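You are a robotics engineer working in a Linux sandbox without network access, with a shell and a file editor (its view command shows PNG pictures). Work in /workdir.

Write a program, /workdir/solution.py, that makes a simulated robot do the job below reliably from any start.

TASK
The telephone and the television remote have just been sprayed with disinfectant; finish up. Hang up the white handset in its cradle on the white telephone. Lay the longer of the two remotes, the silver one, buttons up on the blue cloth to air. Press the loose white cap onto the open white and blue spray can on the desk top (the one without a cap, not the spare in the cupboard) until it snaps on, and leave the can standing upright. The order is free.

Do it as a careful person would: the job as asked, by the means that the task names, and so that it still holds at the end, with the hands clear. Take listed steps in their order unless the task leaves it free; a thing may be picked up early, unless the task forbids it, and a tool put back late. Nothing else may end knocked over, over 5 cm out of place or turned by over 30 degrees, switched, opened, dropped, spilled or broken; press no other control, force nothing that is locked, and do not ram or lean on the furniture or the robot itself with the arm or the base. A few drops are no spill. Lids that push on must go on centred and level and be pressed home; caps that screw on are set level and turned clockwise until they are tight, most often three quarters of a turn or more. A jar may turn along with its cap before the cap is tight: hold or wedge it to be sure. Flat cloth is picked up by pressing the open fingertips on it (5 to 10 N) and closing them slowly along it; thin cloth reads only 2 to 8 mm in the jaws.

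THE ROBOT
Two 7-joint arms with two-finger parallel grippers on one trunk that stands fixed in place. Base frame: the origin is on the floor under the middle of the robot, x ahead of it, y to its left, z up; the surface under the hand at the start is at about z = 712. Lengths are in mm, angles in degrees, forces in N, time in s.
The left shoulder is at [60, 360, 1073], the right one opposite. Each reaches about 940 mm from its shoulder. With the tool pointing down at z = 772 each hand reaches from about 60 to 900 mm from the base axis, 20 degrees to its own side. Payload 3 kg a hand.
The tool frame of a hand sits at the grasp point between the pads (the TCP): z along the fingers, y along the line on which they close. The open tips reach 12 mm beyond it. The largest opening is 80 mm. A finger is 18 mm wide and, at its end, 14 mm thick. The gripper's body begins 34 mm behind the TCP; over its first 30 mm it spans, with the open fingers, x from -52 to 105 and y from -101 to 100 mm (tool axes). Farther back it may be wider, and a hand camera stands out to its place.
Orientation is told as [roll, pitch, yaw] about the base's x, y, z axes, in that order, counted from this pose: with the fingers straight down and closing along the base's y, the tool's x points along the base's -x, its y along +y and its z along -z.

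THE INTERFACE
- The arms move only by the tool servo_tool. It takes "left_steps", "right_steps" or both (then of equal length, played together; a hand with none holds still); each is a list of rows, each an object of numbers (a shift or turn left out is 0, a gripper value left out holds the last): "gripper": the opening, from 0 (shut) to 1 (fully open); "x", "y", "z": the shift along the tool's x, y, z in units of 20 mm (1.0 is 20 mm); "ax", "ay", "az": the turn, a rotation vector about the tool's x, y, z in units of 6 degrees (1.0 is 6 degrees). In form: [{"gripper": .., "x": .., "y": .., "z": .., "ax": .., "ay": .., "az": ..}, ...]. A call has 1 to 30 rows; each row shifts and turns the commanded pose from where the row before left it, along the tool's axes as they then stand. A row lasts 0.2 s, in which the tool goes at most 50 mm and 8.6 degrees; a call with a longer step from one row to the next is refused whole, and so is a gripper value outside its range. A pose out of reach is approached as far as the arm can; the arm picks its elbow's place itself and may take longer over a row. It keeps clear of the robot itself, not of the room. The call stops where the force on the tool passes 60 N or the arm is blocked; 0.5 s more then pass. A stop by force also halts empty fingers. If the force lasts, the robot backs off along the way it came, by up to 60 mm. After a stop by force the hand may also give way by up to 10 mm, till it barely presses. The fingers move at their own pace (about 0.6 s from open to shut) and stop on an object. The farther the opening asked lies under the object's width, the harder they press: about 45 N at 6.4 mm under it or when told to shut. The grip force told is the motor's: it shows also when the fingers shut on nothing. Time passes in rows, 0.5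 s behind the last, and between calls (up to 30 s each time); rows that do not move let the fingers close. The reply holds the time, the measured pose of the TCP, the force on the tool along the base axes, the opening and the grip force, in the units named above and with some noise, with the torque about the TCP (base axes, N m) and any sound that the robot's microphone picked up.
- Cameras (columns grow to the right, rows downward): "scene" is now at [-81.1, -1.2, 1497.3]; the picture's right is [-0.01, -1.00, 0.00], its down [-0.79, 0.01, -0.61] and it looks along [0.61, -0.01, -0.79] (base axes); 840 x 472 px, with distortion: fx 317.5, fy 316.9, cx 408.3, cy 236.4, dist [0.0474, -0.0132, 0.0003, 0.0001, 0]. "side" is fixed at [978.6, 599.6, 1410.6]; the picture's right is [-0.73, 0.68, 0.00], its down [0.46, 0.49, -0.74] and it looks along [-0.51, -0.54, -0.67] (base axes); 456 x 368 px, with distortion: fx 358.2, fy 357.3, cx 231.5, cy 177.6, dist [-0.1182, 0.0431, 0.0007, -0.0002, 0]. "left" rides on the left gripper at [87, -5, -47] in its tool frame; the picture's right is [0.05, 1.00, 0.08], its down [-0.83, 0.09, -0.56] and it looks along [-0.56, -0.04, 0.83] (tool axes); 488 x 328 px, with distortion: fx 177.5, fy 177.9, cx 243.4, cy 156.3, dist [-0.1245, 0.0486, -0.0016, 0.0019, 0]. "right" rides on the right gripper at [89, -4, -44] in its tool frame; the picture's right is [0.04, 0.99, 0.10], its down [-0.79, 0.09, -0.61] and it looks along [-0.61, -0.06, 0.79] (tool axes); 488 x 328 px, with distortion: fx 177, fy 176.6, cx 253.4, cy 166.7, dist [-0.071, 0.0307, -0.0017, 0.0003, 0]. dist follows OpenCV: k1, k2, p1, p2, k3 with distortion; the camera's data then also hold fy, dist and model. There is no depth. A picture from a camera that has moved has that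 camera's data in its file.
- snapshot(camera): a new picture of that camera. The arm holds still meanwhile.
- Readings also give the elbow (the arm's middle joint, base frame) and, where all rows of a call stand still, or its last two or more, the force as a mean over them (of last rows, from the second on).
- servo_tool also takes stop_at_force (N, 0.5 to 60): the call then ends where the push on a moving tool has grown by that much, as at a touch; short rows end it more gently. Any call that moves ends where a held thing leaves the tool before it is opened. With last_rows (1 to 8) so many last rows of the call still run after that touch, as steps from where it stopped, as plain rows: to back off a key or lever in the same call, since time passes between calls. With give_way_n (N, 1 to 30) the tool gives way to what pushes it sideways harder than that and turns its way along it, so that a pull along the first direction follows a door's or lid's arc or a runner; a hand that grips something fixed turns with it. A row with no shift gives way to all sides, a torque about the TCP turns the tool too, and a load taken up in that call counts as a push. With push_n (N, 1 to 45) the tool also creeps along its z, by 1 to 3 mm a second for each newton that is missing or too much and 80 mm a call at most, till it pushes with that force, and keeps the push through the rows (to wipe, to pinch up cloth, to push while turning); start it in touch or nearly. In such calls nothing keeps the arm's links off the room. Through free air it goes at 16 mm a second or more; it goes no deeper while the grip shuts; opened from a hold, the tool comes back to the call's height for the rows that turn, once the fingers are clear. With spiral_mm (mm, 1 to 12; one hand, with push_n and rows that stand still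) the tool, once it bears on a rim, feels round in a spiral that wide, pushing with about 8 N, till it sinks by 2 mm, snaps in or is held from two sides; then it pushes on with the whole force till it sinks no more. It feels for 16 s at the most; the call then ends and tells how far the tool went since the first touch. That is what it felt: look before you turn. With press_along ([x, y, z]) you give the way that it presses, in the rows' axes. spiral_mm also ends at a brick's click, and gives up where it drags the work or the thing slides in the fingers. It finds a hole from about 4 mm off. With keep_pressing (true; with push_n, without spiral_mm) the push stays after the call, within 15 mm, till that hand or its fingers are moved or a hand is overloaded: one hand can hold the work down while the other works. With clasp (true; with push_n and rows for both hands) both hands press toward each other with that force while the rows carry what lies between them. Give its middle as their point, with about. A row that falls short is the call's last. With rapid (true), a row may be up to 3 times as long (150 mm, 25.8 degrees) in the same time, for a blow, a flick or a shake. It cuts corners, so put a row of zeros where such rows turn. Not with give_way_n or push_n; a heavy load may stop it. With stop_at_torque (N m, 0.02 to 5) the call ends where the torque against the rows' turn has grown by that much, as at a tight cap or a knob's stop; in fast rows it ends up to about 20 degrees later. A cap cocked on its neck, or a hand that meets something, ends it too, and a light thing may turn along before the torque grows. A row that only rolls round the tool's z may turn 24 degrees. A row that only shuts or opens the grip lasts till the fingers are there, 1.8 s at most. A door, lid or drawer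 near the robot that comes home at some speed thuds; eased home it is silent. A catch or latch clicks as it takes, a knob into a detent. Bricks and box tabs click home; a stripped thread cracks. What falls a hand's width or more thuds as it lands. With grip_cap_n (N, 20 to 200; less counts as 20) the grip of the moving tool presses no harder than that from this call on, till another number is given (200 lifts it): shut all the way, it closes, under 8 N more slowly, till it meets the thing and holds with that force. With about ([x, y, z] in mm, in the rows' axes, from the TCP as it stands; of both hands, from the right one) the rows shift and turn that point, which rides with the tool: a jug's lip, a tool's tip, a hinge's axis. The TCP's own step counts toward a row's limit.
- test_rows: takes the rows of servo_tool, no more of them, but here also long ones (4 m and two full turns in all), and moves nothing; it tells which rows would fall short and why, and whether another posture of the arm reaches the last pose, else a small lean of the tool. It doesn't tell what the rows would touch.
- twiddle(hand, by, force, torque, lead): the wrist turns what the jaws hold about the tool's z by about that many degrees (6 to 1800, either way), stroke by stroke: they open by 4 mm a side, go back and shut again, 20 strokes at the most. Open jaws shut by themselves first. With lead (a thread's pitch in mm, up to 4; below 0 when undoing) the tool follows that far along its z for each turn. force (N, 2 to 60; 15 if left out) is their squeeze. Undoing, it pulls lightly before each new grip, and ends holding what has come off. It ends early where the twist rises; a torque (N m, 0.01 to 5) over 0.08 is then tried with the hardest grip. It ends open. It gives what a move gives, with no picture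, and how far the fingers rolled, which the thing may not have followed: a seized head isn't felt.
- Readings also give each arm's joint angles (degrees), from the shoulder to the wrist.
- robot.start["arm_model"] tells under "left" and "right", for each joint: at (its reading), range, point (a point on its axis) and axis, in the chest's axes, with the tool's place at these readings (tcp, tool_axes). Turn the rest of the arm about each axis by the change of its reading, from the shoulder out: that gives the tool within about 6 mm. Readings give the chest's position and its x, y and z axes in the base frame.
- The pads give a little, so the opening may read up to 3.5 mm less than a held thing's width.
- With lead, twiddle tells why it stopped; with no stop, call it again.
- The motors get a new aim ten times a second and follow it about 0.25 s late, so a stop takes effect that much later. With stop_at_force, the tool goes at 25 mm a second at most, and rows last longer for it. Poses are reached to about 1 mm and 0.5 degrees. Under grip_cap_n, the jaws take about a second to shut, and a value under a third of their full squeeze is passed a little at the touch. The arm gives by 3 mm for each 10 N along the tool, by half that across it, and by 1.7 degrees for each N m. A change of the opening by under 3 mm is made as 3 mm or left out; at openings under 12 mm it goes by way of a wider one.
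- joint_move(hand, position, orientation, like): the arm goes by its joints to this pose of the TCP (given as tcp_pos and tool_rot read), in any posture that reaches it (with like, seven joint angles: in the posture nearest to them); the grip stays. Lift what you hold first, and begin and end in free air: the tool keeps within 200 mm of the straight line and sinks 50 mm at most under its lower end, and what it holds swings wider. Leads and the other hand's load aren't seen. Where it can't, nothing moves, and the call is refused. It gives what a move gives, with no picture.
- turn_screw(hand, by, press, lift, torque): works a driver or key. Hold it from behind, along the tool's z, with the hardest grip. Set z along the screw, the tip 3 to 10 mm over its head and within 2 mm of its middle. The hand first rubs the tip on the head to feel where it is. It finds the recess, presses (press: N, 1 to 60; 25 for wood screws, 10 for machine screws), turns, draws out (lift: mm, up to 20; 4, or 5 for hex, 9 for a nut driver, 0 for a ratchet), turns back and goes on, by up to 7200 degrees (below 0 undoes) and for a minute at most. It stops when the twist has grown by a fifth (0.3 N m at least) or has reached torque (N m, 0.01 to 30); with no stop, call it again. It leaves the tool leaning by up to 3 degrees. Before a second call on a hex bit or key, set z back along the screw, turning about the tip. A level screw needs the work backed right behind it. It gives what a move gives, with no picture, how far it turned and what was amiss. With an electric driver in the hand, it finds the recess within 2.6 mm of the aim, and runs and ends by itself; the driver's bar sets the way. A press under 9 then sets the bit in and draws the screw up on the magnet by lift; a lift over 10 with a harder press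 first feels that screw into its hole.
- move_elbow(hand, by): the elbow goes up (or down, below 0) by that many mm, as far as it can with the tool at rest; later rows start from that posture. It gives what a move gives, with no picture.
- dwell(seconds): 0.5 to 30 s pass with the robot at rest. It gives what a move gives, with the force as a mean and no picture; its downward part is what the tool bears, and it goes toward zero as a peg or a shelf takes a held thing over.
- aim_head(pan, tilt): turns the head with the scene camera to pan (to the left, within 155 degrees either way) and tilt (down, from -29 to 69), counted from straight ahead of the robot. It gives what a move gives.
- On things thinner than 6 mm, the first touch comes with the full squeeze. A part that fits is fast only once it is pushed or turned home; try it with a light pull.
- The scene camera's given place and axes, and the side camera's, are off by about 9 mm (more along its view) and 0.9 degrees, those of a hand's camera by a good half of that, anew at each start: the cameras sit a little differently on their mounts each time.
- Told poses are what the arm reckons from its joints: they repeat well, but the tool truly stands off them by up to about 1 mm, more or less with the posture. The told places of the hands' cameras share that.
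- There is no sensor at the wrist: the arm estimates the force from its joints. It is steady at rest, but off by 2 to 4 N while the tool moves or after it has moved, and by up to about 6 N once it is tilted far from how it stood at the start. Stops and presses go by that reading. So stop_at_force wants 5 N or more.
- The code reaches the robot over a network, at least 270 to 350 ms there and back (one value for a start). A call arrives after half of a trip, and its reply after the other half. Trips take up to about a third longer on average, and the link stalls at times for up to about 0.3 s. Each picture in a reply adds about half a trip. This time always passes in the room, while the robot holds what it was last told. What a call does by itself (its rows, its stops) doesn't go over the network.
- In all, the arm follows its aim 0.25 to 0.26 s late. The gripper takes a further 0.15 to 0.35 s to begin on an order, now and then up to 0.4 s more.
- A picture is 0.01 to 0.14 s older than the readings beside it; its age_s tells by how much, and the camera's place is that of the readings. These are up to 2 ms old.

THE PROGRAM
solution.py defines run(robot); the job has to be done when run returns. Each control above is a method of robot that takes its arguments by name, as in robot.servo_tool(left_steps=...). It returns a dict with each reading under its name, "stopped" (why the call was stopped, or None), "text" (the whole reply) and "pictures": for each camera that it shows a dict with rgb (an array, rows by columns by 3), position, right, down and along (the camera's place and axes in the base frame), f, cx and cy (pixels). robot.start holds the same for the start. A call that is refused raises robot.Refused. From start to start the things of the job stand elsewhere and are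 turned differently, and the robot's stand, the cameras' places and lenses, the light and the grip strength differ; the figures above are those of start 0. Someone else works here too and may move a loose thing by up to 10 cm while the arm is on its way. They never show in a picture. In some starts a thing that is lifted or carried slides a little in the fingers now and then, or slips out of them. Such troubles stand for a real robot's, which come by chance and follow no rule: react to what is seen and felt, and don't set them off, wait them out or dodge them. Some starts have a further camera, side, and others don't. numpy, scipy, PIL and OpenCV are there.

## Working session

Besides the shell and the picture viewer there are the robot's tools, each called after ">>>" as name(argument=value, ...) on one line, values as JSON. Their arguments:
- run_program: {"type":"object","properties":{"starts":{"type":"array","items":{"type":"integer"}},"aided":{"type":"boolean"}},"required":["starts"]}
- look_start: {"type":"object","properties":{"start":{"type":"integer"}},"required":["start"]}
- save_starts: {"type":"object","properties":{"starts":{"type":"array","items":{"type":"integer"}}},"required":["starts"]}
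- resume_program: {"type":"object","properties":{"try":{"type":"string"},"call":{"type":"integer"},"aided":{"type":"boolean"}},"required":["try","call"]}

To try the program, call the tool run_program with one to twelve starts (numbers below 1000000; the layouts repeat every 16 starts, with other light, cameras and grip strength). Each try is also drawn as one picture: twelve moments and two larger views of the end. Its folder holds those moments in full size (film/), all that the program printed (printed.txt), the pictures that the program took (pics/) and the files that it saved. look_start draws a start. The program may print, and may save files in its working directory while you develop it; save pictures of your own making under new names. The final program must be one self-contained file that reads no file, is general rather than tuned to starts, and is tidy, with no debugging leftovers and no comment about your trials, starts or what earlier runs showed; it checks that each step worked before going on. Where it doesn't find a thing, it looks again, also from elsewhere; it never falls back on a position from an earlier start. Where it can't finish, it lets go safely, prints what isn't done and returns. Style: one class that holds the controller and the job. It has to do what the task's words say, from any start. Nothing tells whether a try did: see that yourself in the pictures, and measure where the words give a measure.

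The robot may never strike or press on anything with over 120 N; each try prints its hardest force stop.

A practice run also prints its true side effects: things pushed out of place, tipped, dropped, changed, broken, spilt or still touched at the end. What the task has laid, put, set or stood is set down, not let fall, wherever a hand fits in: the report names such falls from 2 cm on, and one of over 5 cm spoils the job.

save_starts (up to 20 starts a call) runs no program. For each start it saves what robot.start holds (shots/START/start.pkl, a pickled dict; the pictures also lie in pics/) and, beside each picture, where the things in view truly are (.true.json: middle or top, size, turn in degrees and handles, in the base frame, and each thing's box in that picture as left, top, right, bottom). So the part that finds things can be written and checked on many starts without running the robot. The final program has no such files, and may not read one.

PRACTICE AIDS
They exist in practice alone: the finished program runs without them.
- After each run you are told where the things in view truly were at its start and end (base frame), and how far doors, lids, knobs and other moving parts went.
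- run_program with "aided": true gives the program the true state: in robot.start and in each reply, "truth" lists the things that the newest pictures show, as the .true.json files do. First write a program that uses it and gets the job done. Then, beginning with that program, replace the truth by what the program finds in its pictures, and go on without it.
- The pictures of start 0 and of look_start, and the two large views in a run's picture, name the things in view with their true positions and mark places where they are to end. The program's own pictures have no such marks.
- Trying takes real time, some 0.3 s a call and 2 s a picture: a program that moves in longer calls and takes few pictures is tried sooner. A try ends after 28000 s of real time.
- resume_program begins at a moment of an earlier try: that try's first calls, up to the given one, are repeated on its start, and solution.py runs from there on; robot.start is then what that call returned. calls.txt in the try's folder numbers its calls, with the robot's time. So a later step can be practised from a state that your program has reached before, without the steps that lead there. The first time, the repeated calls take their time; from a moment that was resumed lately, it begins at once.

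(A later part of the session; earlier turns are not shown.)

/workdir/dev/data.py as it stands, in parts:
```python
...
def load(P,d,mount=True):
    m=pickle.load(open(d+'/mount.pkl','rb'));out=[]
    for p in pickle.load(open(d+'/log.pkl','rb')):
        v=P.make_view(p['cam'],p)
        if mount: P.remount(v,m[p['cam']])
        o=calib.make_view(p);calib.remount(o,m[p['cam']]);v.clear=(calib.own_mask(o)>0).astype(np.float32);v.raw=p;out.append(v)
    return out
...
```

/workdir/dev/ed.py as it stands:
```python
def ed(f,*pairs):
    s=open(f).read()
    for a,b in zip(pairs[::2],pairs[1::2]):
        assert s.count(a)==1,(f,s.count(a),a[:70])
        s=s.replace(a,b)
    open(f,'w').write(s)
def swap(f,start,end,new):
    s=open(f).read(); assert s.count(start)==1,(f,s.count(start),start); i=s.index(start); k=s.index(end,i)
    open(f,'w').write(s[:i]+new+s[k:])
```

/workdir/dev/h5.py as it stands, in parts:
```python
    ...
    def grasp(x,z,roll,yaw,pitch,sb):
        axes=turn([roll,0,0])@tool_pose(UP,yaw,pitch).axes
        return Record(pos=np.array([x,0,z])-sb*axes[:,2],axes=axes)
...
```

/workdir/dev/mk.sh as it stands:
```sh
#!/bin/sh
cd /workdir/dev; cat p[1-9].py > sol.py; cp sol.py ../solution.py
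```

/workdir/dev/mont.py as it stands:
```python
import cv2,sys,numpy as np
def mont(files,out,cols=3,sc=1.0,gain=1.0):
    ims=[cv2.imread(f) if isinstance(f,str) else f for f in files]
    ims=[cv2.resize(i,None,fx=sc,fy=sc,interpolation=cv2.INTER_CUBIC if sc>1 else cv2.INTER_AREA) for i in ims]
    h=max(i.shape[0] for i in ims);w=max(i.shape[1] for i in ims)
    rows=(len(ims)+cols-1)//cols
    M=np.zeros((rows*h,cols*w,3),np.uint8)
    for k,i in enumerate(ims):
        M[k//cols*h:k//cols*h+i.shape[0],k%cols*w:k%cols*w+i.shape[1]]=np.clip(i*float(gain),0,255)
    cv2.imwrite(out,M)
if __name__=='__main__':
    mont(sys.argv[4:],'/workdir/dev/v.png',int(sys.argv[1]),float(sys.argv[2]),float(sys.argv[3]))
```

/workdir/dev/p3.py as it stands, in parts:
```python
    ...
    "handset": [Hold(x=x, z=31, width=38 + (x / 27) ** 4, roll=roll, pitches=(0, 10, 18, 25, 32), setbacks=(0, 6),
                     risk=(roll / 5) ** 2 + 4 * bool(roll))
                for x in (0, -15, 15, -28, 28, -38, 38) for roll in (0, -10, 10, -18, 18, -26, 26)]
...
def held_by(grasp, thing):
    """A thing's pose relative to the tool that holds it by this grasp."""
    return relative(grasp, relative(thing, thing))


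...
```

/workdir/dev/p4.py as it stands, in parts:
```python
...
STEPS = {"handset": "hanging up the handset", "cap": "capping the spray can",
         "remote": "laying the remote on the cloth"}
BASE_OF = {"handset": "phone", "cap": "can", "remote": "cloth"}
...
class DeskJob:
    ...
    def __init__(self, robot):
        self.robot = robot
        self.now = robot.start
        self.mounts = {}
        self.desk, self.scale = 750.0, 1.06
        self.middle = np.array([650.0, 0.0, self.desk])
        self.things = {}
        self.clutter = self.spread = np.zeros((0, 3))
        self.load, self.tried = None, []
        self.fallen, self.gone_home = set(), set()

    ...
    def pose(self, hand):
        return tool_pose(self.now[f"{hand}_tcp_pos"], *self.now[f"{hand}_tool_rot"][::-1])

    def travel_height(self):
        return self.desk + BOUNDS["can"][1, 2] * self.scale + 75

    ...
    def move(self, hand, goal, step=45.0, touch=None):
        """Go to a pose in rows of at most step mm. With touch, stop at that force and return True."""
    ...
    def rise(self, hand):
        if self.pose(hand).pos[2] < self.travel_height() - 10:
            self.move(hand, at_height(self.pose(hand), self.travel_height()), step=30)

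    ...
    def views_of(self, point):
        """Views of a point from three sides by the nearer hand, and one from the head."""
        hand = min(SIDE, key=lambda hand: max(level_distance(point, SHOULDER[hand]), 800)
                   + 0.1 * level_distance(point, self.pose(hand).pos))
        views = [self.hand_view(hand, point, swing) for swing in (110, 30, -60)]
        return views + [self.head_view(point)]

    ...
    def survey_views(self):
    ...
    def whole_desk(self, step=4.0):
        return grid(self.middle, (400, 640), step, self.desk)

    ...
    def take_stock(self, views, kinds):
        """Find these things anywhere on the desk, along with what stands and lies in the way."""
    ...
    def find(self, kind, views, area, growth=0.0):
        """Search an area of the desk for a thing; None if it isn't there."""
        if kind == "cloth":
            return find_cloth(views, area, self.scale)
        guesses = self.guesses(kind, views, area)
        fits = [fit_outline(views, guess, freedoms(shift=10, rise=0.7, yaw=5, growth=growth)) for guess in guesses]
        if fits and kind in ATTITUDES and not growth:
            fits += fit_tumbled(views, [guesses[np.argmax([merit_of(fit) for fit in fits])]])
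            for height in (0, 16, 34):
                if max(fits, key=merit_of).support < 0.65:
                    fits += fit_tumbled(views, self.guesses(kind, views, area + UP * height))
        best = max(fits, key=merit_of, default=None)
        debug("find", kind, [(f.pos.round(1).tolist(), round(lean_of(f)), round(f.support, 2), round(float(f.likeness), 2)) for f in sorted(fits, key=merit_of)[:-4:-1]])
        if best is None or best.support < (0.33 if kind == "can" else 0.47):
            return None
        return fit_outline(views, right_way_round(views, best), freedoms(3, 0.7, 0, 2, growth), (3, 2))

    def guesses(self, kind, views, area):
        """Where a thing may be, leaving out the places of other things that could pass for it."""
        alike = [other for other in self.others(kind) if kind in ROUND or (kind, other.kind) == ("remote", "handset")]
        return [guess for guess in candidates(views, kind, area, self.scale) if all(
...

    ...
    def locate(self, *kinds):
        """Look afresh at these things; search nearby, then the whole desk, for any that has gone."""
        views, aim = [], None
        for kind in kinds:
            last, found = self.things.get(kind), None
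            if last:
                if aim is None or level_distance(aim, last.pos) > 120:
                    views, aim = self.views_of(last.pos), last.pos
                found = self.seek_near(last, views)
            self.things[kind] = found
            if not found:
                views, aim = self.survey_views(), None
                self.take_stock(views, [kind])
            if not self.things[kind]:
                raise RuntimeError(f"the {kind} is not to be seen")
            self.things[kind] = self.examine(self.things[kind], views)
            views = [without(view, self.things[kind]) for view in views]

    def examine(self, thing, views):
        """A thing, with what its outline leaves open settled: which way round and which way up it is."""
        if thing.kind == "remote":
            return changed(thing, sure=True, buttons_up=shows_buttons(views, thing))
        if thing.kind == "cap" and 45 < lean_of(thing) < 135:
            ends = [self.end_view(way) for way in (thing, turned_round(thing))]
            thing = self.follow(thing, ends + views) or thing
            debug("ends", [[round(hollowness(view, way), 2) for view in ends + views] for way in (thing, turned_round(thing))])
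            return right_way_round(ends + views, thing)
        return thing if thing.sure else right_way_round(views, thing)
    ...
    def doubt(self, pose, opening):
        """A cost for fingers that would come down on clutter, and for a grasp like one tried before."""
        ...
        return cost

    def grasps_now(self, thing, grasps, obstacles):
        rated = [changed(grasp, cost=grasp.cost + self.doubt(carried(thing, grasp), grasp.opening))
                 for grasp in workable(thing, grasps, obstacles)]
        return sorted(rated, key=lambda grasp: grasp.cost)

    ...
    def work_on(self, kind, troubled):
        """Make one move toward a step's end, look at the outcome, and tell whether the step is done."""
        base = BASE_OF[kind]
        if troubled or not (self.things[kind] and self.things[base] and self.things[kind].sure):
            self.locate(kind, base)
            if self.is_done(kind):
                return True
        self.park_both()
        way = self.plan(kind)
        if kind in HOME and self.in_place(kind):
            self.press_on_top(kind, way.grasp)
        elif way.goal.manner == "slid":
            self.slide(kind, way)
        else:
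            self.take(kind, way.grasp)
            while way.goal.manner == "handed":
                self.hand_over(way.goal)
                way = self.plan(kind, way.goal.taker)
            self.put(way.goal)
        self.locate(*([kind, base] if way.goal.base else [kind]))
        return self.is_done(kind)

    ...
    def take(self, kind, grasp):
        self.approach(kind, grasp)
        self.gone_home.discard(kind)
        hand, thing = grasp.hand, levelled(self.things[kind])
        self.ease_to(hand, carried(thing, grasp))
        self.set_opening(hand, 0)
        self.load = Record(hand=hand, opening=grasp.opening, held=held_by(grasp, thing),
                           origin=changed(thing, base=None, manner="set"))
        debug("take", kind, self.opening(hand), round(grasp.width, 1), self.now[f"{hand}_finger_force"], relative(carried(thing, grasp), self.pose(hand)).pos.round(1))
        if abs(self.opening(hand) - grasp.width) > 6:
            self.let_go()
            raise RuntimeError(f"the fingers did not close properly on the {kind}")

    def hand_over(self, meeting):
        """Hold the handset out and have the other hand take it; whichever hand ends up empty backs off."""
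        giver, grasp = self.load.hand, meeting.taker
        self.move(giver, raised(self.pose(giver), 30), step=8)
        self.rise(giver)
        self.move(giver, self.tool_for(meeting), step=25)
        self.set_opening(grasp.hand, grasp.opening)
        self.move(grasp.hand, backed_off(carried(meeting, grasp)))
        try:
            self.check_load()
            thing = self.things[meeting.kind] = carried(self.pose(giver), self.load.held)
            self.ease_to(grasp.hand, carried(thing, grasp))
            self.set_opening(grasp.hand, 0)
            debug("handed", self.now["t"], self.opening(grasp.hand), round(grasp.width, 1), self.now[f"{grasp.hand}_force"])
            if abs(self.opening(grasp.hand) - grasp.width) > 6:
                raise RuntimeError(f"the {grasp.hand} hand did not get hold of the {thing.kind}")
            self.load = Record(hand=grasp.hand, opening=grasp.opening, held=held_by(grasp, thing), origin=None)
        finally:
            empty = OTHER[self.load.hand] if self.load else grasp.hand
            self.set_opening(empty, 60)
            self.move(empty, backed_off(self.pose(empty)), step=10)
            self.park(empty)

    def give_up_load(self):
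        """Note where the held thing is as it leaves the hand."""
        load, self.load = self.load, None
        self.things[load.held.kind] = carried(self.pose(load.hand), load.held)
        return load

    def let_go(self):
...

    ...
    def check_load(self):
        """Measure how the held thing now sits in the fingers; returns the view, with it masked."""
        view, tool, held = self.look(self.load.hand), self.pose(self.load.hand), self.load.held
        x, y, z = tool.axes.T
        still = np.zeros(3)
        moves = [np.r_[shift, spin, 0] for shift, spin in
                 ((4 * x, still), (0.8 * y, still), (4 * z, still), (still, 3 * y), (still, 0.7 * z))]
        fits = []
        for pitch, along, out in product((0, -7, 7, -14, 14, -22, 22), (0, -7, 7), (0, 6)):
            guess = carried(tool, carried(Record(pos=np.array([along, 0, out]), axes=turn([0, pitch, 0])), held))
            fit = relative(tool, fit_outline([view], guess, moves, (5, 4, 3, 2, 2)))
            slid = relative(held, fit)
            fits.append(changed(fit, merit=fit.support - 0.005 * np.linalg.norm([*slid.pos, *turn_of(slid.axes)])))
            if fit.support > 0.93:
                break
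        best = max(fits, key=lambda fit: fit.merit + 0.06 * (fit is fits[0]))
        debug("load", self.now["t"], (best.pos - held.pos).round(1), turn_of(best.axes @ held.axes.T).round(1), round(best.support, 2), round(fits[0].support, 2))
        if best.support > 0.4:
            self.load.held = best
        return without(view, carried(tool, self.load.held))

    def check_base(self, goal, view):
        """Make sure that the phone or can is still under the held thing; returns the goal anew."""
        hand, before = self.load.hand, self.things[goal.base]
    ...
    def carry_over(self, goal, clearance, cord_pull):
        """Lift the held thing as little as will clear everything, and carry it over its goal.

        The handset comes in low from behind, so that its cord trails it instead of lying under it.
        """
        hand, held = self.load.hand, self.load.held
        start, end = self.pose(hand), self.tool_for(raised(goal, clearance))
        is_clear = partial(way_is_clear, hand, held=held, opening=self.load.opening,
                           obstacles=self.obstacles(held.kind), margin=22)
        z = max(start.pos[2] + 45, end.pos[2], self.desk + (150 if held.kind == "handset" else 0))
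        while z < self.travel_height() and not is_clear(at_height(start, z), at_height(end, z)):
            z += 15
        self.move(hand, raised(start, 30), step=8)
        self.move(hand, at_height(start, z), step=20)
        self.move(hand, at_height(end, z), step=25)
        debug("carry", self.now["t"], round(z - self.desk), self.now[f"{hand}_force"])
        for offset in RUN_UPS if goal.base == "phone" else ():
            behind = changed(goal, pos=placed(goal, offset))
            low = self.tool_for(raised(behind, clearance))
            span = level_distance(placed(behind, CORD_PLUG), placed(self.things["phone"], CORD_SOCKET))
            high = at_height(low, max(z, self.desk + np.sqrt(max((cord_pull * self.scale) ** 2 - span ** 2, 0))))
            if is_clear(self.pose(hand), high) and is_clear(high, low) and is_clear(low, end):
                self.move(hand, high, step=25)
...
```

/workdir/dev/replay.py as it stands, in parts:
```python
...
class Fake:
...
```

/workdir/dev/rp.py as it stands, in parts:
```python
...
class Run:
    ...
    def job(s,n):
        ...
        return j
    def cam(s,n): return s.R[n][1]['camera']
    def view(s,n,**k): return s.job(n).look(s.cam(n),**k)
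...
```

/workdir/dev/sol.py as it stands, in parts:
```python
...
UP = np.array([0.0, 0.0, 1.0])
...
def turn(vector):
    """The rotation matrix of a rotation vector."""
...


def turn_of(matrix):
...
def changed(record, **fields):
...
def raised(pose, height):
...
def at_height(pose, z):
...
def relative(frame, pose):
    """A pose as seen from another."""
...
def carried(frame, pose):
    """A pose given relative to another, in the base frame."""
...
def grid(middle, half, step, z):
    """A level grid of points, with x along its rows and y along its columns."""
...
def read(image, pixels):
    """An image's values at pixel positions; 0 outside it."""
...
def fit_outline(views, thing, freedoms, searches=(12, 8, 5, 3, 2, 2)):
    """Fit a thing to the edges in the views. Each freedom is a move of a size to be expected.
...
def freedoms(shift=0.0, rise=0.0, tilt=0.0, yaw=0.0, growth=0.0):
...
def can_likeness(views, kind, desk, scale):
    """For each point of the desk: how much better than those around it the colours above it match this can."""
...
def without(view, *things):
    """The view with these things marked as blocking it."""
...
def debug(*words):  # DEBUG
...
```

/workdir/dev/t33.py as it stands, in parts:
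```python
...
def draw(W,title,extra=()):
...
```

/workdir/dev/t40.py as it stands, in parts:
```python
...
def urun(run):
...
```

View /workdir/dev/v.png

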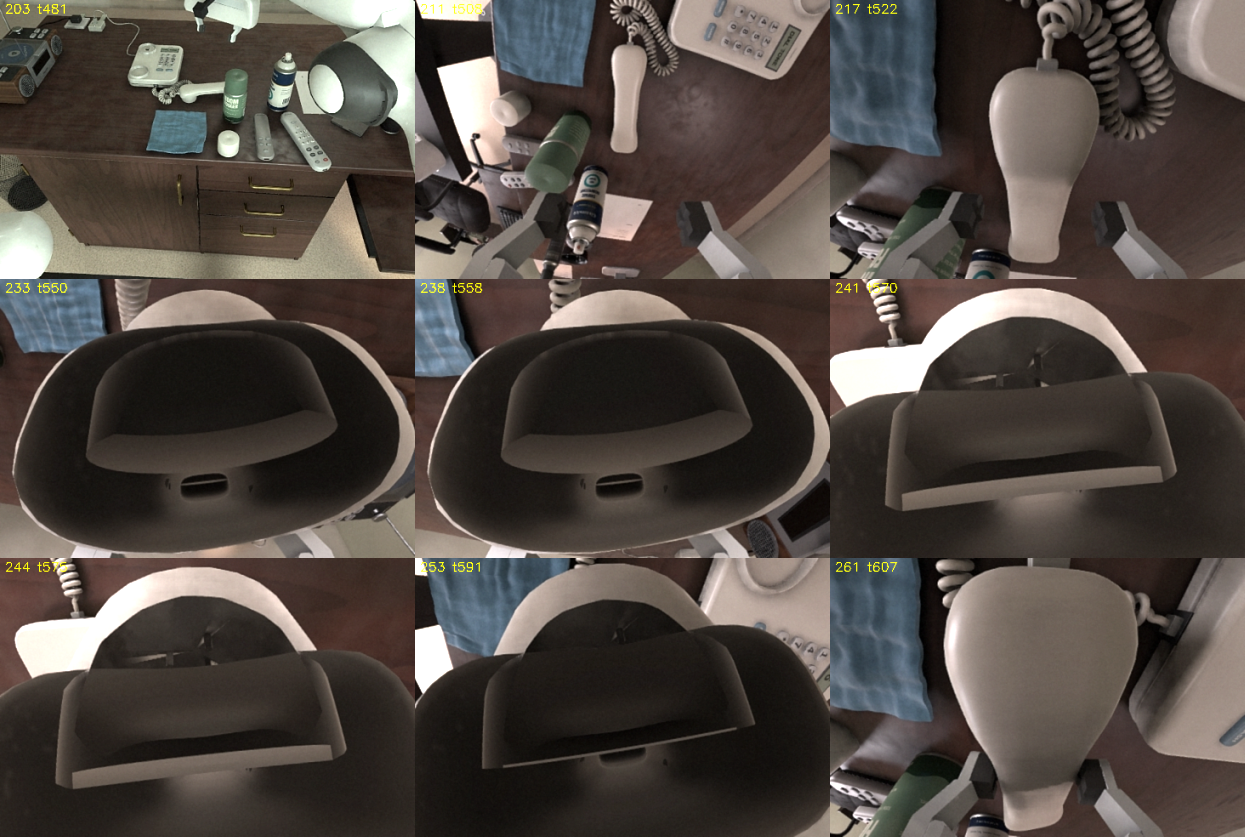

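```bash
cd /workdir/dev && cat > t53.py <<'EOF'
from t40 import *
r=urun('041_start232')
ph=Record(kind='phone',pos=np.array([896.3,239.6,800.9]),axes=turn(UP*-1.2),scale=r.scale)
ph2=changed(ph,pos=np.array([911.9,170,800.9]),axes=turn(UP*1))
for n in r.F.snaps:
    t=r.R[n][2]['t']
    if 400<t<700:
        v=r.view(n); a,b=(fit_outline([v],p,freedoms(2,0,0,1.5),(4,3,2,2)) for p in (ph,ph2))
        print(n,t,r.cam(n),round(a.support,2),a.seen,round(b.support,2),b.seen)
V=[r.view(n) for n in r.survey]
can=Record(kind='can',pos=np.array([725.,-180,r.desk]),axes=np.eye(3),scale=r.scale)
f=fit_outline(V,can,freedoms(shift=10,rise=0.7)); print(f.pos,f.support)
g=grid([725,-180],(150,150),4,r.desk); L=can_likeness(V,'can',g,r.scale)[0]
im=cv2.applyColorMap(np.clip(L*1000,0,255).astype(np.uint8),cv2.COLORMAP_JET)
mont([draw(v,can,None) for v in V]+[cv2.resize(im[::-1,::-1],(300,300))],'v.png',5)
EOF
python t53.py
```

```text
174 422.0 right 0.99 96 0.01 125
177 429.9 right 1.0 19 0.05 67
180 434.9 right 0.0 0 0.15 13
194 465.4 right 0.94 175 0.03 199
197 471.5 right 0.79 55 0.15 56
200 477.8 right 0.52 167 0.11 134
203 481.1 scene 0.88 69 0.17 67
211 507.9 left 0.69 124 0.07 169
214 516.6 left 0.89 89 0.08 140
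217 521.6 left 0.71 72 0.1 148
233 549.5 left 0.01 107 0.0 91
238 558.3 left 0.01 118 0.0 84
241 569.9 left 0.01 266 0.2 237
244 575.0 left 0.01 244 0.23 230
253 591.0 left 0.11 98 0.17 134
256 599.2 left 0.02 77 0.57 150
261 607.1 left 0.02 71 0.9 143
269 625.5 left 0.06 85 0.92 157
281 654.2 left 0.01 100 0.74 125
284 660.2 left 0.02 157 0.79 127
287 666.8 left 0.06 113 0.91 120
290 670.0 scene 0.0 56 0.8 67
294 681.0 left 0.04 154 0.92 145
297 686.9 left 0.02 118 0.77 124
300 693.2 left 0.01 131 0.92 134
303 696.6 scene 0.05 68 0.78 67
[ 724.4 -181.1  801.7] 0.6333620548248291
```

View /workdir/dev/v.png

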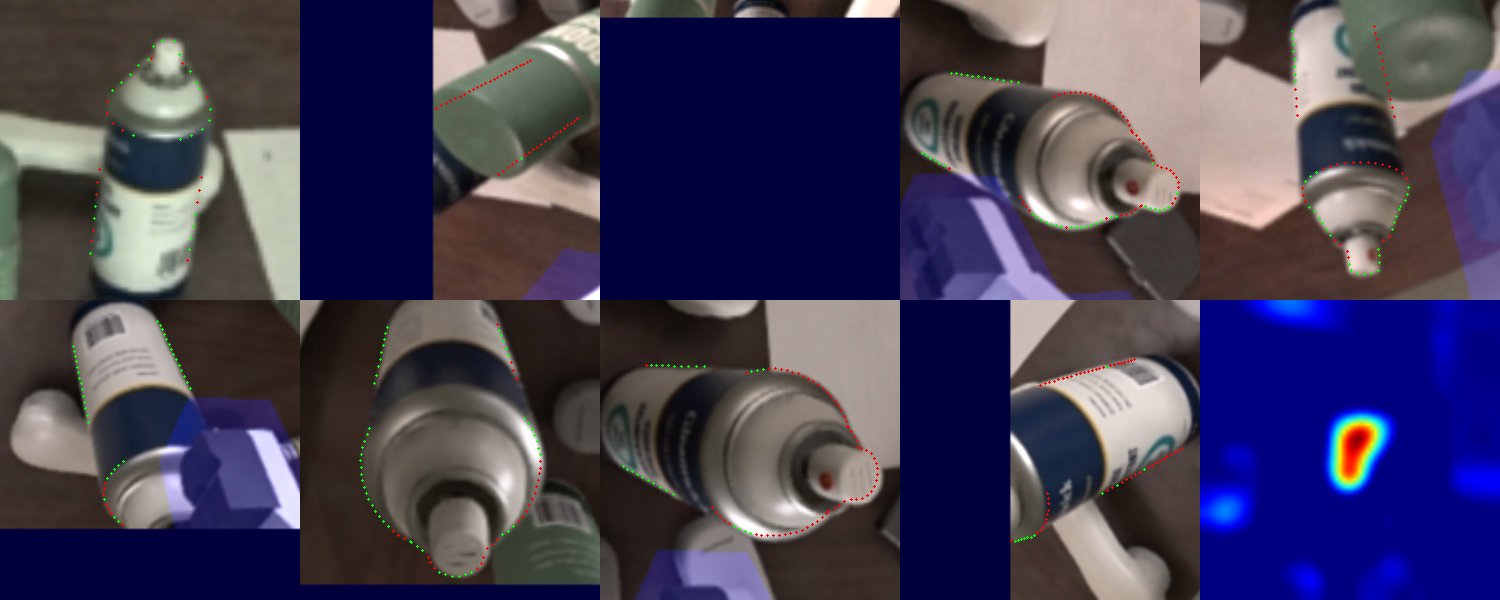

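```bash
cd /workdir && sed -n 222,229p runs/041_start232/calls.txt && cd dev && python - <<'EOF'
from replay import *
F=Fake('041_start232')
for n in range(220,233): print(n,F.R[n][0],F.R[n][2].get('left_ft_torque'))
rows=F.R[227][1]['left_steps']; print(len(rows))
open('/workdir/solution.py','w').write(f'''
ROWS={rows!r}
def run(robot):
    robot.snapshot(camera="left"); robot.snapshot(camera="scene")
    for k in range(0,len(ROWS),6):
        r=robot.servo_tool(left_steps=ROWS[k:k+6]); print(r["left_force"],r["left_tcp_pos"],r.get("heard"))
        robot.snapshot(camera="left"); robot.snapshot(camera="scene")
    raise SystemError("probe only")
''')
EOF
```

```text
222 530.0 s servo_tool
223 532.1 s servo_tool
224 533.4 s dwell
225 535.7 s servo_tool
226 537.0 s dwell
227 541.0 s servo_tool
228 542.4 s dwell
229 543.5 s servo_tool
220 servo_tool [0.2, -0.11, -0.01]
221 dwell [0.19, -0.1, -0.02]
222 servo_tool [0.19, -0.08, 0.01]
223 servo_tool [-0.06, 0.02, -0.19]
224 dwell [-0.04, 0.02, -0.21]
225 servo_tool [0.0, 0.04, -0.12]
226 dwell [0.01, 0.03, -0.11]
227 servo_tool [-0.51, -0.06, -0.43]
228 dwell [-0.5, -0.06, -0.43]
229 servo_tool [-0.2, 0.0, -0.37]
230 dwell [-0.2, -0.01, -0.38]
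231 servo_tool [0.15, 0.0, -0.09]
232 dwell [0.06, 0.0, -0.1]
16
```

>>> resume_program(try="041_start232", call=226)

```text
start 232: the program crashed; ended at 548 s after 11 calls; force stops 0; side effects: handset is still touched; tv remote lies mostly off the cloth; picture: runs/042_start232/film.png
truly, at the start (base frame, mm): telephone handset middle [840.0, -147.0, 826.0], turned 166.0 degrees; telephone cradle top [897.0, 290.0, 838.0], turned -91.0 degrees; television remote middle [548.0, -255.0, 814.0], turned -159.0 degrees; blue screen cloth middle [573.0, 124.0, 806.0], its own corners [[659.0, 208.0, 806.0], [494.0, 210.0, 805.0], [492.0, 46.0, 805.0], [655.0, 44.0, 805.0]], 100% lying open; disinfectant spray can middle [725.0, -180.0, 892.0], turned -172.0 degrees; disinfectant spray button middle [725.0, -180.0, 993.0], slid to -0.0 (shut 0.0, open 3.0); green fogger cap middle [651.0, -47.0, 944.0], turned -114.0 degrees; television remote channel down button middle [500.0, -260.0, 828.0], slid to -0.0 (shut 0.0, open 2.0); television remote number three button middle [523.0, -248.0, 828.0], slid to -0.0 (shut 0.0, open 2.0); television remote channel up button middle [481.0, -267.0, 828.0], slid to -0.0 (shut 0.0, open 2.0); television remote number six button middle [542.0, -241.0, 828.0], slid to -0.0 (shut 0.0, open 2.0); television remote mute button middle [456.0, -275.0, 828.0], slid to -0.0 (shut 0.0, open 2.0); television remote volume down button middle [508.0, -282.0, 828.0], slid to -0.0 (shut 0.0, open 2.0); television remote number five button middle [548.0, -255.0, 828.0], slid to -0.0 (shut 0.0, open 2.0); television remote volume up button middle [489.0, -289.0, 828.0], slid to -0.0 (shut 0.0, open 2.0); television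 remote number nine button middle [562.0, -233.0, 828.0], slid to -0.0 (shut 0.0, open 2.0)
truly, at the end (base frame, mm): telephone handset middle [868.0, 284.0, 922.0], turned -91.0 degrees; telephone cradle top [897.0, 290.0, 838.0], turned -91.0 degrees; television remote middle [548.0, -255.0, 814.0], turned -159.0 degrees; blue screen cloth middle [573.0, 124.0, 806.0], its own corners [[659.0, 208.0, 806.0], [494.0, 210.0, 805.0], [492.0, 46.0, 805.0], [655.0, 44.0, 805.0]], 100% lying open; disinfectant spray can middle [715.0, -197.0, 892.0], turned -173.0 degrees; telephone star key middle [871.0, 224.0, 840.0], slid to -0.0 (shut 0.0, open 2.0); telephone redial key middle [841.0, 220.0, 840.0], slid to -0.0 (shut 0.0, open 2.0); telephone number seven key middle [893.0, 224.0, 840.0], slid to -0.0 (shut 0.0, open 2.0); telephone number zero key middle [871.0, 202.0, 840.0], slid to -0.0 (shut 0.0, open 2.0); telephone number four key middle [915.0, 224.0, 840.0], slid to -0.0 (shut 0.0, open 2.0); telephone middle [894.0, 241.0, 825.0], turned -91.0 degrees; telephone number eight key middle [893.0, 202.0, 840.0], slid to -0.0 (shut 0.0, open 2.0); telephone flash key middle [841.0, 186.0, 840.0], slid to -0.0 (shut 0.0, open 2.0); telephone number one key middle [936.0, 223.0, 840.0], slid to -0.0 (shut 0.0, open 2.0); telephone number five key middle [914.0, 201.0, 840.0], slid to -0.0 (shut 0.0, open 2.0); telephone hash key middle [871.0, 180.0, 840.0], slid to -0.0 (shut 0.0, open 2.0)
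truly, parts that move: disinfectant spray button slides from 0 (shut) to 3 (open) mm: -0 at the start, -0 to -0 on the way, -0 at the end; television remote channel down button slides from 0 (shut) to 2 (open) mm: -0 at the start, -0 to -0 on the way, -0 at the end; television remote number three button slides from 0 (shut) to 2 (open) mm: -0 at the start, -0 to -0 on the way, -0 at the end; television remote channel up button slides from 0 (shut) to 2 (open) mm: -0 at the start, -0 to -0 on the way, -0 at the end; television remote number six button slides from 0 (shut) to 2 (open) mm: -0 at the start, -0 to -0 on the way, -0 at the end; television remote mute button slides from 0 (shut) to 2 (open) mm: -0 at the start, -0 to -0 on the way, -0 at the end; television remote volume down button slides from 0 (shut) to 2 (open) mm: -0 at the start, -0 to -0 on the way, -0 at the end; television remote number five button slides from 0 (shut) to 2 (open) mm: -0 at the start, -0 to -0 on the way, -0 at the end
[-1.1, 0.0, -0.5] [776.7, 140.0, 951.2] None
[-0.7, 0.3, -1.2] [837.5, 255.8, 951.3] None
[-5.7, -1.9, 6.2] [854.6, 288.0, 955.9] None
Traceback (most recent call last):
  File "solution.py", line 8, in run
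    raise SystemError("probe only")
SystemError: probe only
```

```bash
cd /workdir && cp dev/final_b.py solution.py && ls runs/042_start232/pics | tail -20 && cd dev && python - <<'EOF'
import glob,cv2
from mont import mont
fs=sorted(glob.glob('/workdir/runs/042_start232/pics/*.png')+glob.glob('/workdir/runs/042_start232/pics/*.jpg'))
fs=[f for f in fs if 'left' in f or 'scene' in f][-8:]
ims=[]
for f in [f for f in fs if 'left' in f]+[f for f in fs if 'scene' in f]:
    i=cv2.imread(f)
    if i.shape[1]>600: i=cv2.resize(i[60:279,200:526],(488,328))
    cv2.putText(i,f.split('/')[-1],(5,15),0,0.5,(0,255,255),1); ims.append(i)
mont(ims,'v.png',4,0.75,1.2)
EOF
```

```text
268_left.json
268_left.png
269_scene.json
269_scene.png
271_left.json
271_left.png
272_scene.json
272_scene.png
274_left.json
274_left.png
275_scene.json
275_scene.png
277_left.json
277_left.png
278_scene.json
278_scene.png
```

View /workdir/dev/v.png

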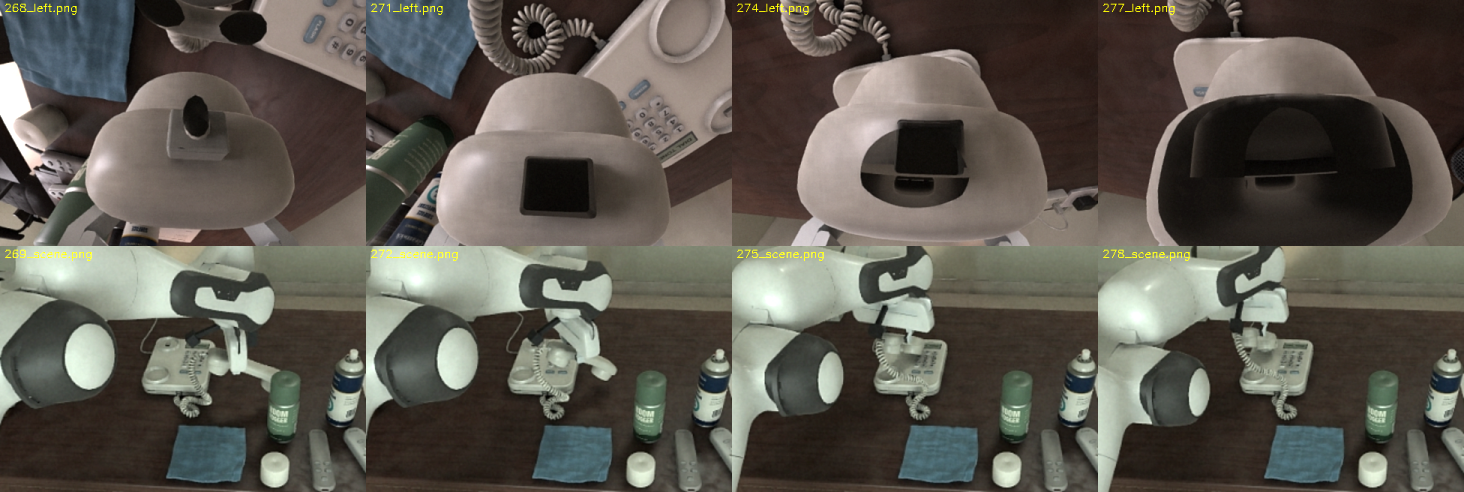

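```bash
cd /workdir/dev && python - <<'EOF'
import glob,re,numpy as np
rows=[]
for f in sorted(glob.glob('/workdir/runs/0[1-4]*/debug.txt')):
    L=open(f).read().split('\n'); plan=None
    for i,l in enumerate(L):
        if l.startswith('plan') and ' at [' in l: plan=l
        if l.startswith('take') and plan and 'slid' not in plan and 'cap' not in l:
            x=float(re.search(r' at \[\s*(-?[\d.]+)',plan).group(1)); ps=[]
            for m in L[i+1:]:
                if m.startswith(('plan','take','put')): break
                if m.startswith('load'):
                    a=re.findall(r'\[([^\]]*)\]',m)
                    ps.append((float(a[1].split()[1]),float(m.split(']')[-1].split()[0])))
            rows.append((l.split()[1],abs(x),f.split('/')[3],x,l.split()[4],round(sum(p for p,s in ps),1),min([s for p,s in ps],default=-1)))
for r in sorted(rows):
    if r[1]>20: print(*r[:1],*r[2:])
print({k:sum(r[0]==k for r in rows) for k in('handset','remote')})
EOF
ls /tmp/*.pkl; cat t47.py t49.py; cat t7.py | head -60
```

```text
handset 024_start145 -22.0 52.3 4.7 0.71
handset 024_start147 22.0 24.4 0.1 0.68
handset 025_start144 -22.0 30.1 -2.0 0.92
handset 025_start145 -22.0 51.8 0 -1
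handset 025_start145 -22.0 52.3 3.6 0.83
handset 032_start144 26.0 29.6 8.5 0.81
handset 032_start145 -26.0 51.7 -3.0 0.66
handset 032_start147 26.0 24.7 0 -1
handset 016_start15 -27.0 21.3 -6.4 0.63
handset 031_start144 -27.0 30.5 -0.4 0.67
handset 032_start147 27.0 24.9 -1.4 0.67
handset 039_start223 -27.0 66.6 -0.6 0.63
handset 015_start12 -31.0 23.1 -1.9 0.72
handset 016_start14 31.0 60.7 -0.2 0.99
handset 020_start140 -31.0 51.0 0 -1
handset 020_start140 -31.0 51.2 0.1 0.66
handset 033_start12 -31.0 22.7 -0.2 0.67
handset 034_start12 -31.0 23.1 -0.1 0.62
handset 039_start222 31.0 25.1 0.0 0.97
handset 039_start226 31.0 66.5 0.0 0.67
handset 015_start9 -41.0 66.2 0.7 0.62
handset 033_start9 41.0 66.2 -0.1 0.96
handset 015_start12 42.0 23.1 -2.8 0.82
handset 020_start140 42.0 51.3 -1.1 0.93
handset 016_start8 -43.0 26.9 7.2 0.65
handset 036_start168 -43.0 25.6 -2.3 0.63
handset 036_start200 -43.0 49.6 4.4 0.68
handset 041_start232 -43.0 23.5 49.7 0.03
handset 032_start147 45.0 24.7 0 -1
handset 032_start147 48.0 24.2 0.0 0.64
handset 035_start184 -49.0 61.6 0 -1
handset 033_start8 -50.0 26.3 0 -1
handset 035_start168 -50.0 25.5 0 -1
handset 035_start184 -53.0 61.5 0.0 0.83
handset 036_start168 -53.0 26.4 0.0 0.64
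handset 025_start145 -65.0 50.2 0 -1
handset 025_start145 -65.0 50.7 0 -1
handset 025_start145 -65.0 50.9 0 -1
handset 025_start145 -65.0 51.0 0 -1
handset 025_start145 65.0 52.0 0 -1
handset 024_start144 66.0 30.1 -1.3 0.76
handset 025_start144 -66.0 30.0 -2.5 0.93
handset 025_start144 66.0 30.0 5.3 0.24
handset 025_start144 66.0 30.3 -6.9 0.84
handset 024_start147 67.0 24.7 -2.6 0.66
handset 024_start147 67.0 24.8 -5.6 0.63
handset 024_start147 67.0 25.3 -3.7 0.64
handset 025_start147 67.0 24.4 20.2 0.33
handset 025_start147 67.0 25.3 -10.3 0.72
handset 025_start147 67.0 25.4 0 -1
remote 039_start224 -30.0 41.8 0.1 0.86
remote 035_start162 33.0 25.4 0 -1
remote 039_start221 -33.0 42.0 1.4 0.83
remote 036_start168 34.0 26.1 1.1 0.84
{'handset': 134, 'remote': 66}
/tmp/green.pkl
/tmp/loads.pkl
/tmp/loads_base.pkl
/tmp/loads_both.pkl
/tmp/loads_first.pkl
/tmp/loads_old.pkl
/tmp/surveys.pkl
from t40 import *
import warnings; warnings.simplefilter('ignore')
S=pickle.load(open('/tmp/surveys.pkl','rb'))
for kind in sys.argv[1:]:
  R=[]
  for run,V,g,scale,W in S:
    if kind not in W: continue
    if kind=='black can': g=g[g[:,0,0]>min(t.pos[0] for k,t in W.items() if k!=kind)+40]
    L=can_likeness(V,kind,g,scale)[0]; D=np.linalg.norm((g-W[kind].pos)[...,:2],axis=2)
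    if D.min()>20: print(run,'outside'); continue
    R.append((L[D<30].max(),L[D>70].max(),D.flat[np.where(D<30,L,-1).argmax()]))
  R=np.array(R)
  print(kind,'true',np.percentile(R[:,0],[0,5,15,50]).round(2).tolist(),'false',np.percentile(R[:,1],[15,50,85,100]).round(2).tolist(),'ratio',np.sort(R[:,1]/R[:,0])[-5:].round(2).tolist(),'err',np.percentile(R[:,2],[50,100]).round())
from t40 import *
import warnings; warnings.simplefilter('ignore')
from multiprocessing import Pool
S=pickle.load(open('/tmp/surveys.pkl','rb')); kind=sys.argv[1]
def one(i):
    run,V,g,scale,W=S[i]
    G=candidates(V,kind,g,scale); F=[fit_outline(V,k,freedoms(shift=10,rise=0.7,yaw=5)) for k in G]
    T=[f for f in F if level_distance(f.pos,W[kind].pos)<15]; X=[f for f in F if level_distance(f.pos,W[kind].pos)>=15]
    t=max(T,key=merit_of) if T else None; x=max(X,key=merit_of)
    return run[9:],t and round(t.support,2),t and round(float(merit_of(t)),2),round(x.support,2),round(float(merit_of(x)),2),round(float(x.likeness),2)
with Pool(2) as p: R=p.map(one,range(len(S)))
print('weakest',sorted(R,key=lambda r:r[1] or 0)[:8]); print('closest',sorted(R,key=lambda r:(r[2] or 0)-r[4])[:6]); print('median',np.median([r[1] or 0 for r in R]),np.median([r[3] for r in R]))
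import sol,time
from sol import *
from data import *
from truth import truth
from mont import mont
ims=[]
def world(s):
    T=truth(s+16)|truth(s)
    if s in SETS: T=pickle.load(open(f'/workdir/runs/008_start{s}/log.pkl','rb'))[-1]['truth']
    return {k:true_thing(sol,T,k) for k in SHAPES if NAMES.get(k) in T}
if __name__=='__main__':
  for s in (2,4,8,13,9,12,14,7):
    W=world(s);im=np.zeros((420,480,3),np.uint8);px=lambda P:(np.c_[(420-P[:,1]),(1080-P[:,0])]*0.55).astype(np.int32)
    for k,t in W.items():
        for part in SHAPES[k]: cv2.polylines(im,[cv2.convexHull(px(placed(t,part)))],True,(255,255,255) if 'green' not in k else (0,255,0))
    t=W['handset'];cv2.circle(im,tuple(px(placed(t,[(-105,0,0)]))[0]),4,(0,255,255),-1)
    for h in SIDE:
        r=np.sqrt(714**2-(t.pos[2]+31+207-1073)**2)+88;cv2.circle(im,tuple(px(SHOULDER[h][None])[0]),int(r*0.55),(0,0,255))
    cv2.putText(im,f"{s} s{t.scale:.2f}",(5,20),0,0.7,(0,255,255));ims.append(im);print(s,t.pos,round(heading(t.axes[:,0])))
  mont(ims,'v.png',4)
```

```bash
cd /workdir/dev && for i in 1 2 3 4; do cp p$i.py p$i.v40; done && cat > e3.py <<'EOF'
from ed import *
ed('p3.py','''                     risk=(roll / 5) ** 2 + 4 * bool(roll))''','''                     risk=(roll / 5) ** 2 + 4 * bool(roll) + 15 * (abs(x) > 30))''')
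ed('p4.py',
'''        self.load, self.tried = None, []
''','''        self.load, self.tried, self.longest_lever = None, [], np.inf
''',
'''        guesses = self.guesses(kind, views, area)
        fits = [fit_outline(views, guess, freedoms(shift=10, rise=0.7, yaw=5, growth=growth)) for guess in guesses]
''','''        guesses, moves = self.guesses(kind, views, area), freedoms(shift=10, rise=0.7, yaw=5, growth=growth)
        fits = [fit_outline(views, guess, moves) for guess in guesses]
        for guess in guesses[:2]:
            if max(fit.support for fit in fits) < 0.55:
                nearby = grid(guess.pos, (24, 24), 12, self.desk).reshape(-1, 3)
                fits[guesses.index(guess)] = max((fit_outline(views, changed(guess, pos=pos), moves) for pos in nearby),
                                                 key=merit_of)
'''.replace("for guess in guesses[:2]:","for number, guess in enumerate(guesses[:2]):").replace('''fits[guesses.index(guess)] = max((fit_outline(views, changed(guess, pos=pos), moves) for pos in nearby),
                                                 key=merit_of)''','''fits[number] = max((fit_outline(views, changed(guess, pos=pos), moves) for pos in nearby), key=merit_of)'''),
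'''            if not found:
                views, aim = self.survey_views(), None
                self.take_stock(views, [kind])
            if not self.things[kind]:
                raise RuntimeError(f"the {kind} is not to be seen")
            self.things[kind] = self.examine(self.things[kind], views)
            views = [without(view, self.things[kind]) for view in views]
''','''            if not found:
                views, aim = self.search_for(kind), None
            self.things[kind] = self.examine(self.things[kind], views)
            views = [without(view, self.things[kind]) for view in views]

    def search_for(self, kind):
        """Survey the desk for a thing, then look closer at its likeliest places; returns the views that show it."""
        views = self.survey_views()
        self.take_stock(views, [kind])
        for guess in self.guesses(kind, views, self.whole_desk())[:3]:
            if not self.things[kind]:
                views = self.views_of(guess.pos)
                self.things[kind] = self.find(kind, views, grid(guess.pos, (230, 230), 4, self.desk))
        if not self.things[kind]:
            raise RuntimeError(f"the {kind} is not to be seen")
        return views
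''',
'''        base = BASE_OF[kind]
        if troubled or''','''        base = BASE_OF[kind]
        if not self.things["can"]:  # It stands tall, so no hand may go down among the things till its place is known.
            self.locate("can")
        if troubled or''',
'''            self.take(kind, way.grasp)
            while way.goal.manner''','''            self.take(kind, way.grasp)
            self.lift(abs(way.grasp.pos[0]))
            while way.goal.manner''',
'''        rated = [changed(grasp, cost=grasp.cost + self.doubt(carried(thing, grasp), grasp.opening))
''','''        rated = [changed(grasp, cost=grasp.cost + self.doubt(carried(thing, grasp), grasp.opening),
                         risk=grasp.risk + 100 * (abs(grasp.pos[0]) > self.longest_lever))
''',
'''        self.load = Record(hand=hand, opening=grasp.opening, held=held_by(grasp, thing),
                           origin=changed(thing, base=None, manner="set"))
''','''        self.take_on_load(grasp, thing, origin=changed(thing, base=None, manner="set"))
''',
'''            self.load = Record(hand=grasp.hand, opening=grasp.opening, held=held_by(grasp, thing), origin=None)
''','''            self.take_on_load(grasp, thing, origin=None)
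''',
'''    def give_up_load(self):
''','''    def take_on_load(self, grasp, thing, origin):
        """Note how a thing is held, and where it may be put back."""
        self.load = Record(hand=grasp.hand, opening=grasp.opening, held=held_by(grasp, thing), origin=origin,
                           dangles=False)

    def give_up_load(self):
''',
'''    def hand_over(self, meeting):
''','''    def lift(self, lever):
        """Lift a thing that is held this far off its middle. If it sags, set it back, to be held nearer its middle."""
        hand, held = self.load.hand, self.load.held
        start = self.pose(hand)
        self.move(hand, raised(start, 35), step=8)
        if 25 < lever <= self.longest_lever:
            self.check_load()
            if np.linalg.norm(turn_of(relative(held, self.load.held).axes)) > 8:
                self.longest_lever, self.load.held = lever - 5, held
                self.move(hand, start, step=3, touch=8)
                self.let_go()
                raise RuntimeError(f"the {held.kind} sags in the fingers")

    def hand_over(self, meeting):
''',
'''        self.move(giver, raised(self.pose(giver), 30), step=8)
        self.rise(giver)
''','''        self.rise(giver)
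''',
'''            self.load.held = best
        return without''','''            self.load.held = best
        elif fits[0].support < 0.2 and not self.load.dangles:
            self.load.dangles = True
            raise RuntimeError(f"the {held.kind} has swung round in the fingers")
        return without''',
'''        z = max(start.pos[2] + 45, end.pos[2], self.desk + (150 if held.kind == "handset" else 0))
        while z < self.travel_height() and not is_clear(at_height(start, z), at_height(end, z)):
            z += 15
        self.move(hand, raised(start, 30), step=8)
        self.move(hand, at_height(start, z), step=20)
''','''        z = max(start.pos[2] + 10, end.pos[2], self.desk + (150 if held.kind == "handset" else 0))
        while z < self.travel_height() and (self.load.dangles or not is_clear(at_height(start, z), at_height(end, z))):
            z += 15
        self.move(hand, at_height(start, z), step=15)
''')
EOF
python e3.py && cd .. && sh dev/mk.sh && cd dev && cat > t54.py <<'EOF'
from t40 import *
import time,warnings; warnings.simplefilter('ignore')
r=urun('041_start232'); V=[r.view(n) for n in r.survey]; j=r.job(r.survey[-1]); j.middle=np.array([773,-26,r.desk]); sol.debug=print
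t=time.time(); j.scale=1.06; print([j.find(k,V,j.whole_desk(),growth=0.05).scale for k in ('handset','phone','cap')],time.time()-t); j.scale=r.scale
j.take_stock(V,[*STEPS,*BASE_OF.values()]); print({k:t and t.pos.round() for k,t in j.things.items()},time.time()-t)
EOF
python t54.py; grep -n "surveys.pkl" *.py | head
```

```text
find handset [([839.2, -150.5, 800.7], 0, 0.69, 0.62), ([989.6, 242.2, 799.8], 0, 0.31, 0.44), ([558.3, -250.2, 799.6], 0, 0.25, 0.56)]
find phone [([872.1, 267.7, 800.1], 0, 0.31, 0.58), ([925.3, 263.0, 800.4], 0, 0.29, 0.6), ([773.0, -479.4, 800.2], 0, 0.23, 0.63)]
t43.py:17:    pickle.dump(S,open('/tmp/surveys.pkl','wb')); print(len(S), list(S[0][4]))
t44.py:2:S=pickle.load(open('/tmp/surveys.pkl','rb'))
t45.py:3:S=pickle.load(open('/tmp/surveys.pkl','rb')); kind='green can'; out=[]
t47.py:3:S=pickle.load(open('/tmp/surveys.pkl','rb'))
t48.py:3:S=pickle.load(open('/tmp/surveys.pkl','rb')); kind='black can'
t49.py:4:S=pickle.load(open('/tmp/surveys.pkl','rb')); kind=sys.argv[1]Traceback (most recent call last):
  File "/workdir/dev/t54.py", line 4, in <module>
    t=time.time(); j.scale=1.06; print([j.find(k,V,j.whole_desk(),growth=0.05).scale for k in ('handset','phone','cap')],time.time()-t); j.scale=r.scale
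                                        ^^^^^^^^^^^^^^^^^^^^^^^^^^^^^^^^^^^^^^^^^^^^
AttributeError: 'NoneType' object has no attribute 'scale'
```

```bash
cd /workdir/dev && sed -i "s/j.find(k,V,j.whole_desk(),growth=0.05).scale/getattr(j.find(k,V,j.whole_desk(),growth=0.05),'scale',None)/" t54.py && python t54.py; cat t43.py
```

```text
find handset [([839.2, -150.5, 800.7], 0, 0.69, 0.62), ([989.6, 242.2, 799.8], 0, 0.31, 0.44), ([558.3, -250.2, 799.6], 0, 0.25, 0.56)]
find phone [([872.1, 267.7, 800.1], 0, 0.31, 0.58), ([925.3, 263.0, 800.4], 0, 0.29, 0.6), ([773.0, -479.4, 800.2], 0, 0.23, 0.63)]
find cap [([512.5, -30.4, 800.6], 0, 0.94, 0.59), ([1136.3, 544.9, 800.3], 0, 0.29, 0.45), ([626.7, -224.8, 799.9], 0, 0.23, 0.53)]
[np.float64(1.1288903252496485), None, np.float64(1.1368010745761756)] 5.024720191955566
find handset [([839.3, -150.5, 800.5], 0, 0.7, 0.67), ([839.2, -150.5, 800.5], 0, 0.69, 0.67), ([829.4, -147.5, 852.5], 156, 0.39, 0.67)]
find cap [([512.4, -30.6, 800.7], 1, 0.94, 0.77), ([512.5, -30.4, 800.7], 0, 0.94, 0.77), ([513.0, -53.5, 827.4], 98, 0.49, 0.77)]
find remote [([546.1, -255.7, 801.0], 0, 0.65, 0.61), ([545.2, -254.1, 802.2], 7, 0.7, 0.61), ([545.2, -254.1, 802.2], 7, 0.7, 0.61)]
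find phone [([896.9, 239.8, 799.6], 0, 0.89, 0.82), ([782.1, -364.3, 799.8], 0, 0.2, 0.5), ([781.3, -461.2, 800.2], 0, 0.14, 0.67)]
find can [([724.4, -181.1, 801.7], 0, 0.62, 0.24), ([600.3, -140.4, 800.1], 0, 0.07, 0.1), ([900.6, -95.2, 800.4], 0, 0.02, 0.13)]
{'green can': array([649., -50., 800.]), 'handset': array([ 839., -150.,  800.]), 'cap': array([512., -31., 801.]), 'remote': array([ 546., -256.,  801.]), 'phone': array([897., 240., 800.]), 'can': array([ 724., -181.,  802.]), 'cloth': array([573., 124., 800.]), 'black can 0': array([ 637., -550.,  800.])} 13.710270166397095
from t40 import *
from t7 import world
from multiprocessing import Pool
def one(run):
    try:
        r=urun(run); V=[r.view(n) for n in r.survey]
    except Exception as e: return None
    W=world(int(run.split('start')[1])%16)
    g=grid(W['cloth'].pos+[200,-150,0],(400,640),4,r.desk)
    return run,V,g,r.scale,W
if __name__=='__main__':
    runs={}
    for f in sorted(glob.glob('/workdir/runs/*/replies.pkl')):
        run=f.split('/')[-2]
        if os.path.exists(f.replace('replies.pkl','debug.txt')) and 'bearings' in open(f.replace('replies.pkl','debug.txt')).read() and run.split('start')[1].isdigit(): runs[run.split('start')[1]]=run
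    with Pool(2) as p: S=[s for s in p.map(one,list(runs.values())) if s]
    pickle.dump(S,open('/tmp/surveys.pkl','wb')); print(len(S), list(S[0][4]))
```

```bash
cd /workdir/dev && cat > t55.py <<'EOF'
from t40 import *
import warnings; warnings.simplefilter('ignore')
S=pickle.load(open('/tmp/surveys.pkl','rb')); print(len(S))
for kind in ('can','green can','black can'):
  R=[]
  for run,V,g,scale,W in S:
    if kind not in W: continue
    g=grid(W[kind].pos,(200,200),4,g[0,0,2])
    L=can_likeness(V,kind,g,scale)[0]; D=np.linalg.norm((g-W[kind].pos)[...,:2],axis=2)
    at=np.unravel_index(np.where(D<50,L,-1).argmax(),L.shape); p=g[at]; out=[(p-W[kind].pos)[:2]]
    for share in (0,0.5):
        w=np.maximum(L-share*L[at],0)*(np.linalg.norm(g-p,axis=2)<50); out.append((np.tensordot(w,g,2)/w.sum()-W[kind].pos)[:2])
    R.append(out)
  R=np.array(R); print(kind,np.percentile(np.linalg.norm(R,axis=2),[50,90,100],axis=0).T.round().tolist(),R.mean(0).round(1).tolist())
EOF
python t55.py
```

```text
49
can [[6.0, 9.0, 13.0], [6.0, 12.0, 13.0], [6.0, 9.0, 11.0]] [[4.0, -2.5], [5.5, -2.3], [4.4, -2.6]]
green can [[4.0, 6.0, 9.0], [7.0, 11.0, 13.0], [4.0, 8.0, 10.0]] [[-1.7, -0.4], [-4.0, 0.2], [-2.5, -0.5]]
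black can [[14.0, 24.0, 48.0], [15.0, 27.0, 42.0], [15.0, 33.0, 40.0]] [[9.5, -12.6], [7.1, -13.5], [8.5, -13.9]]
```

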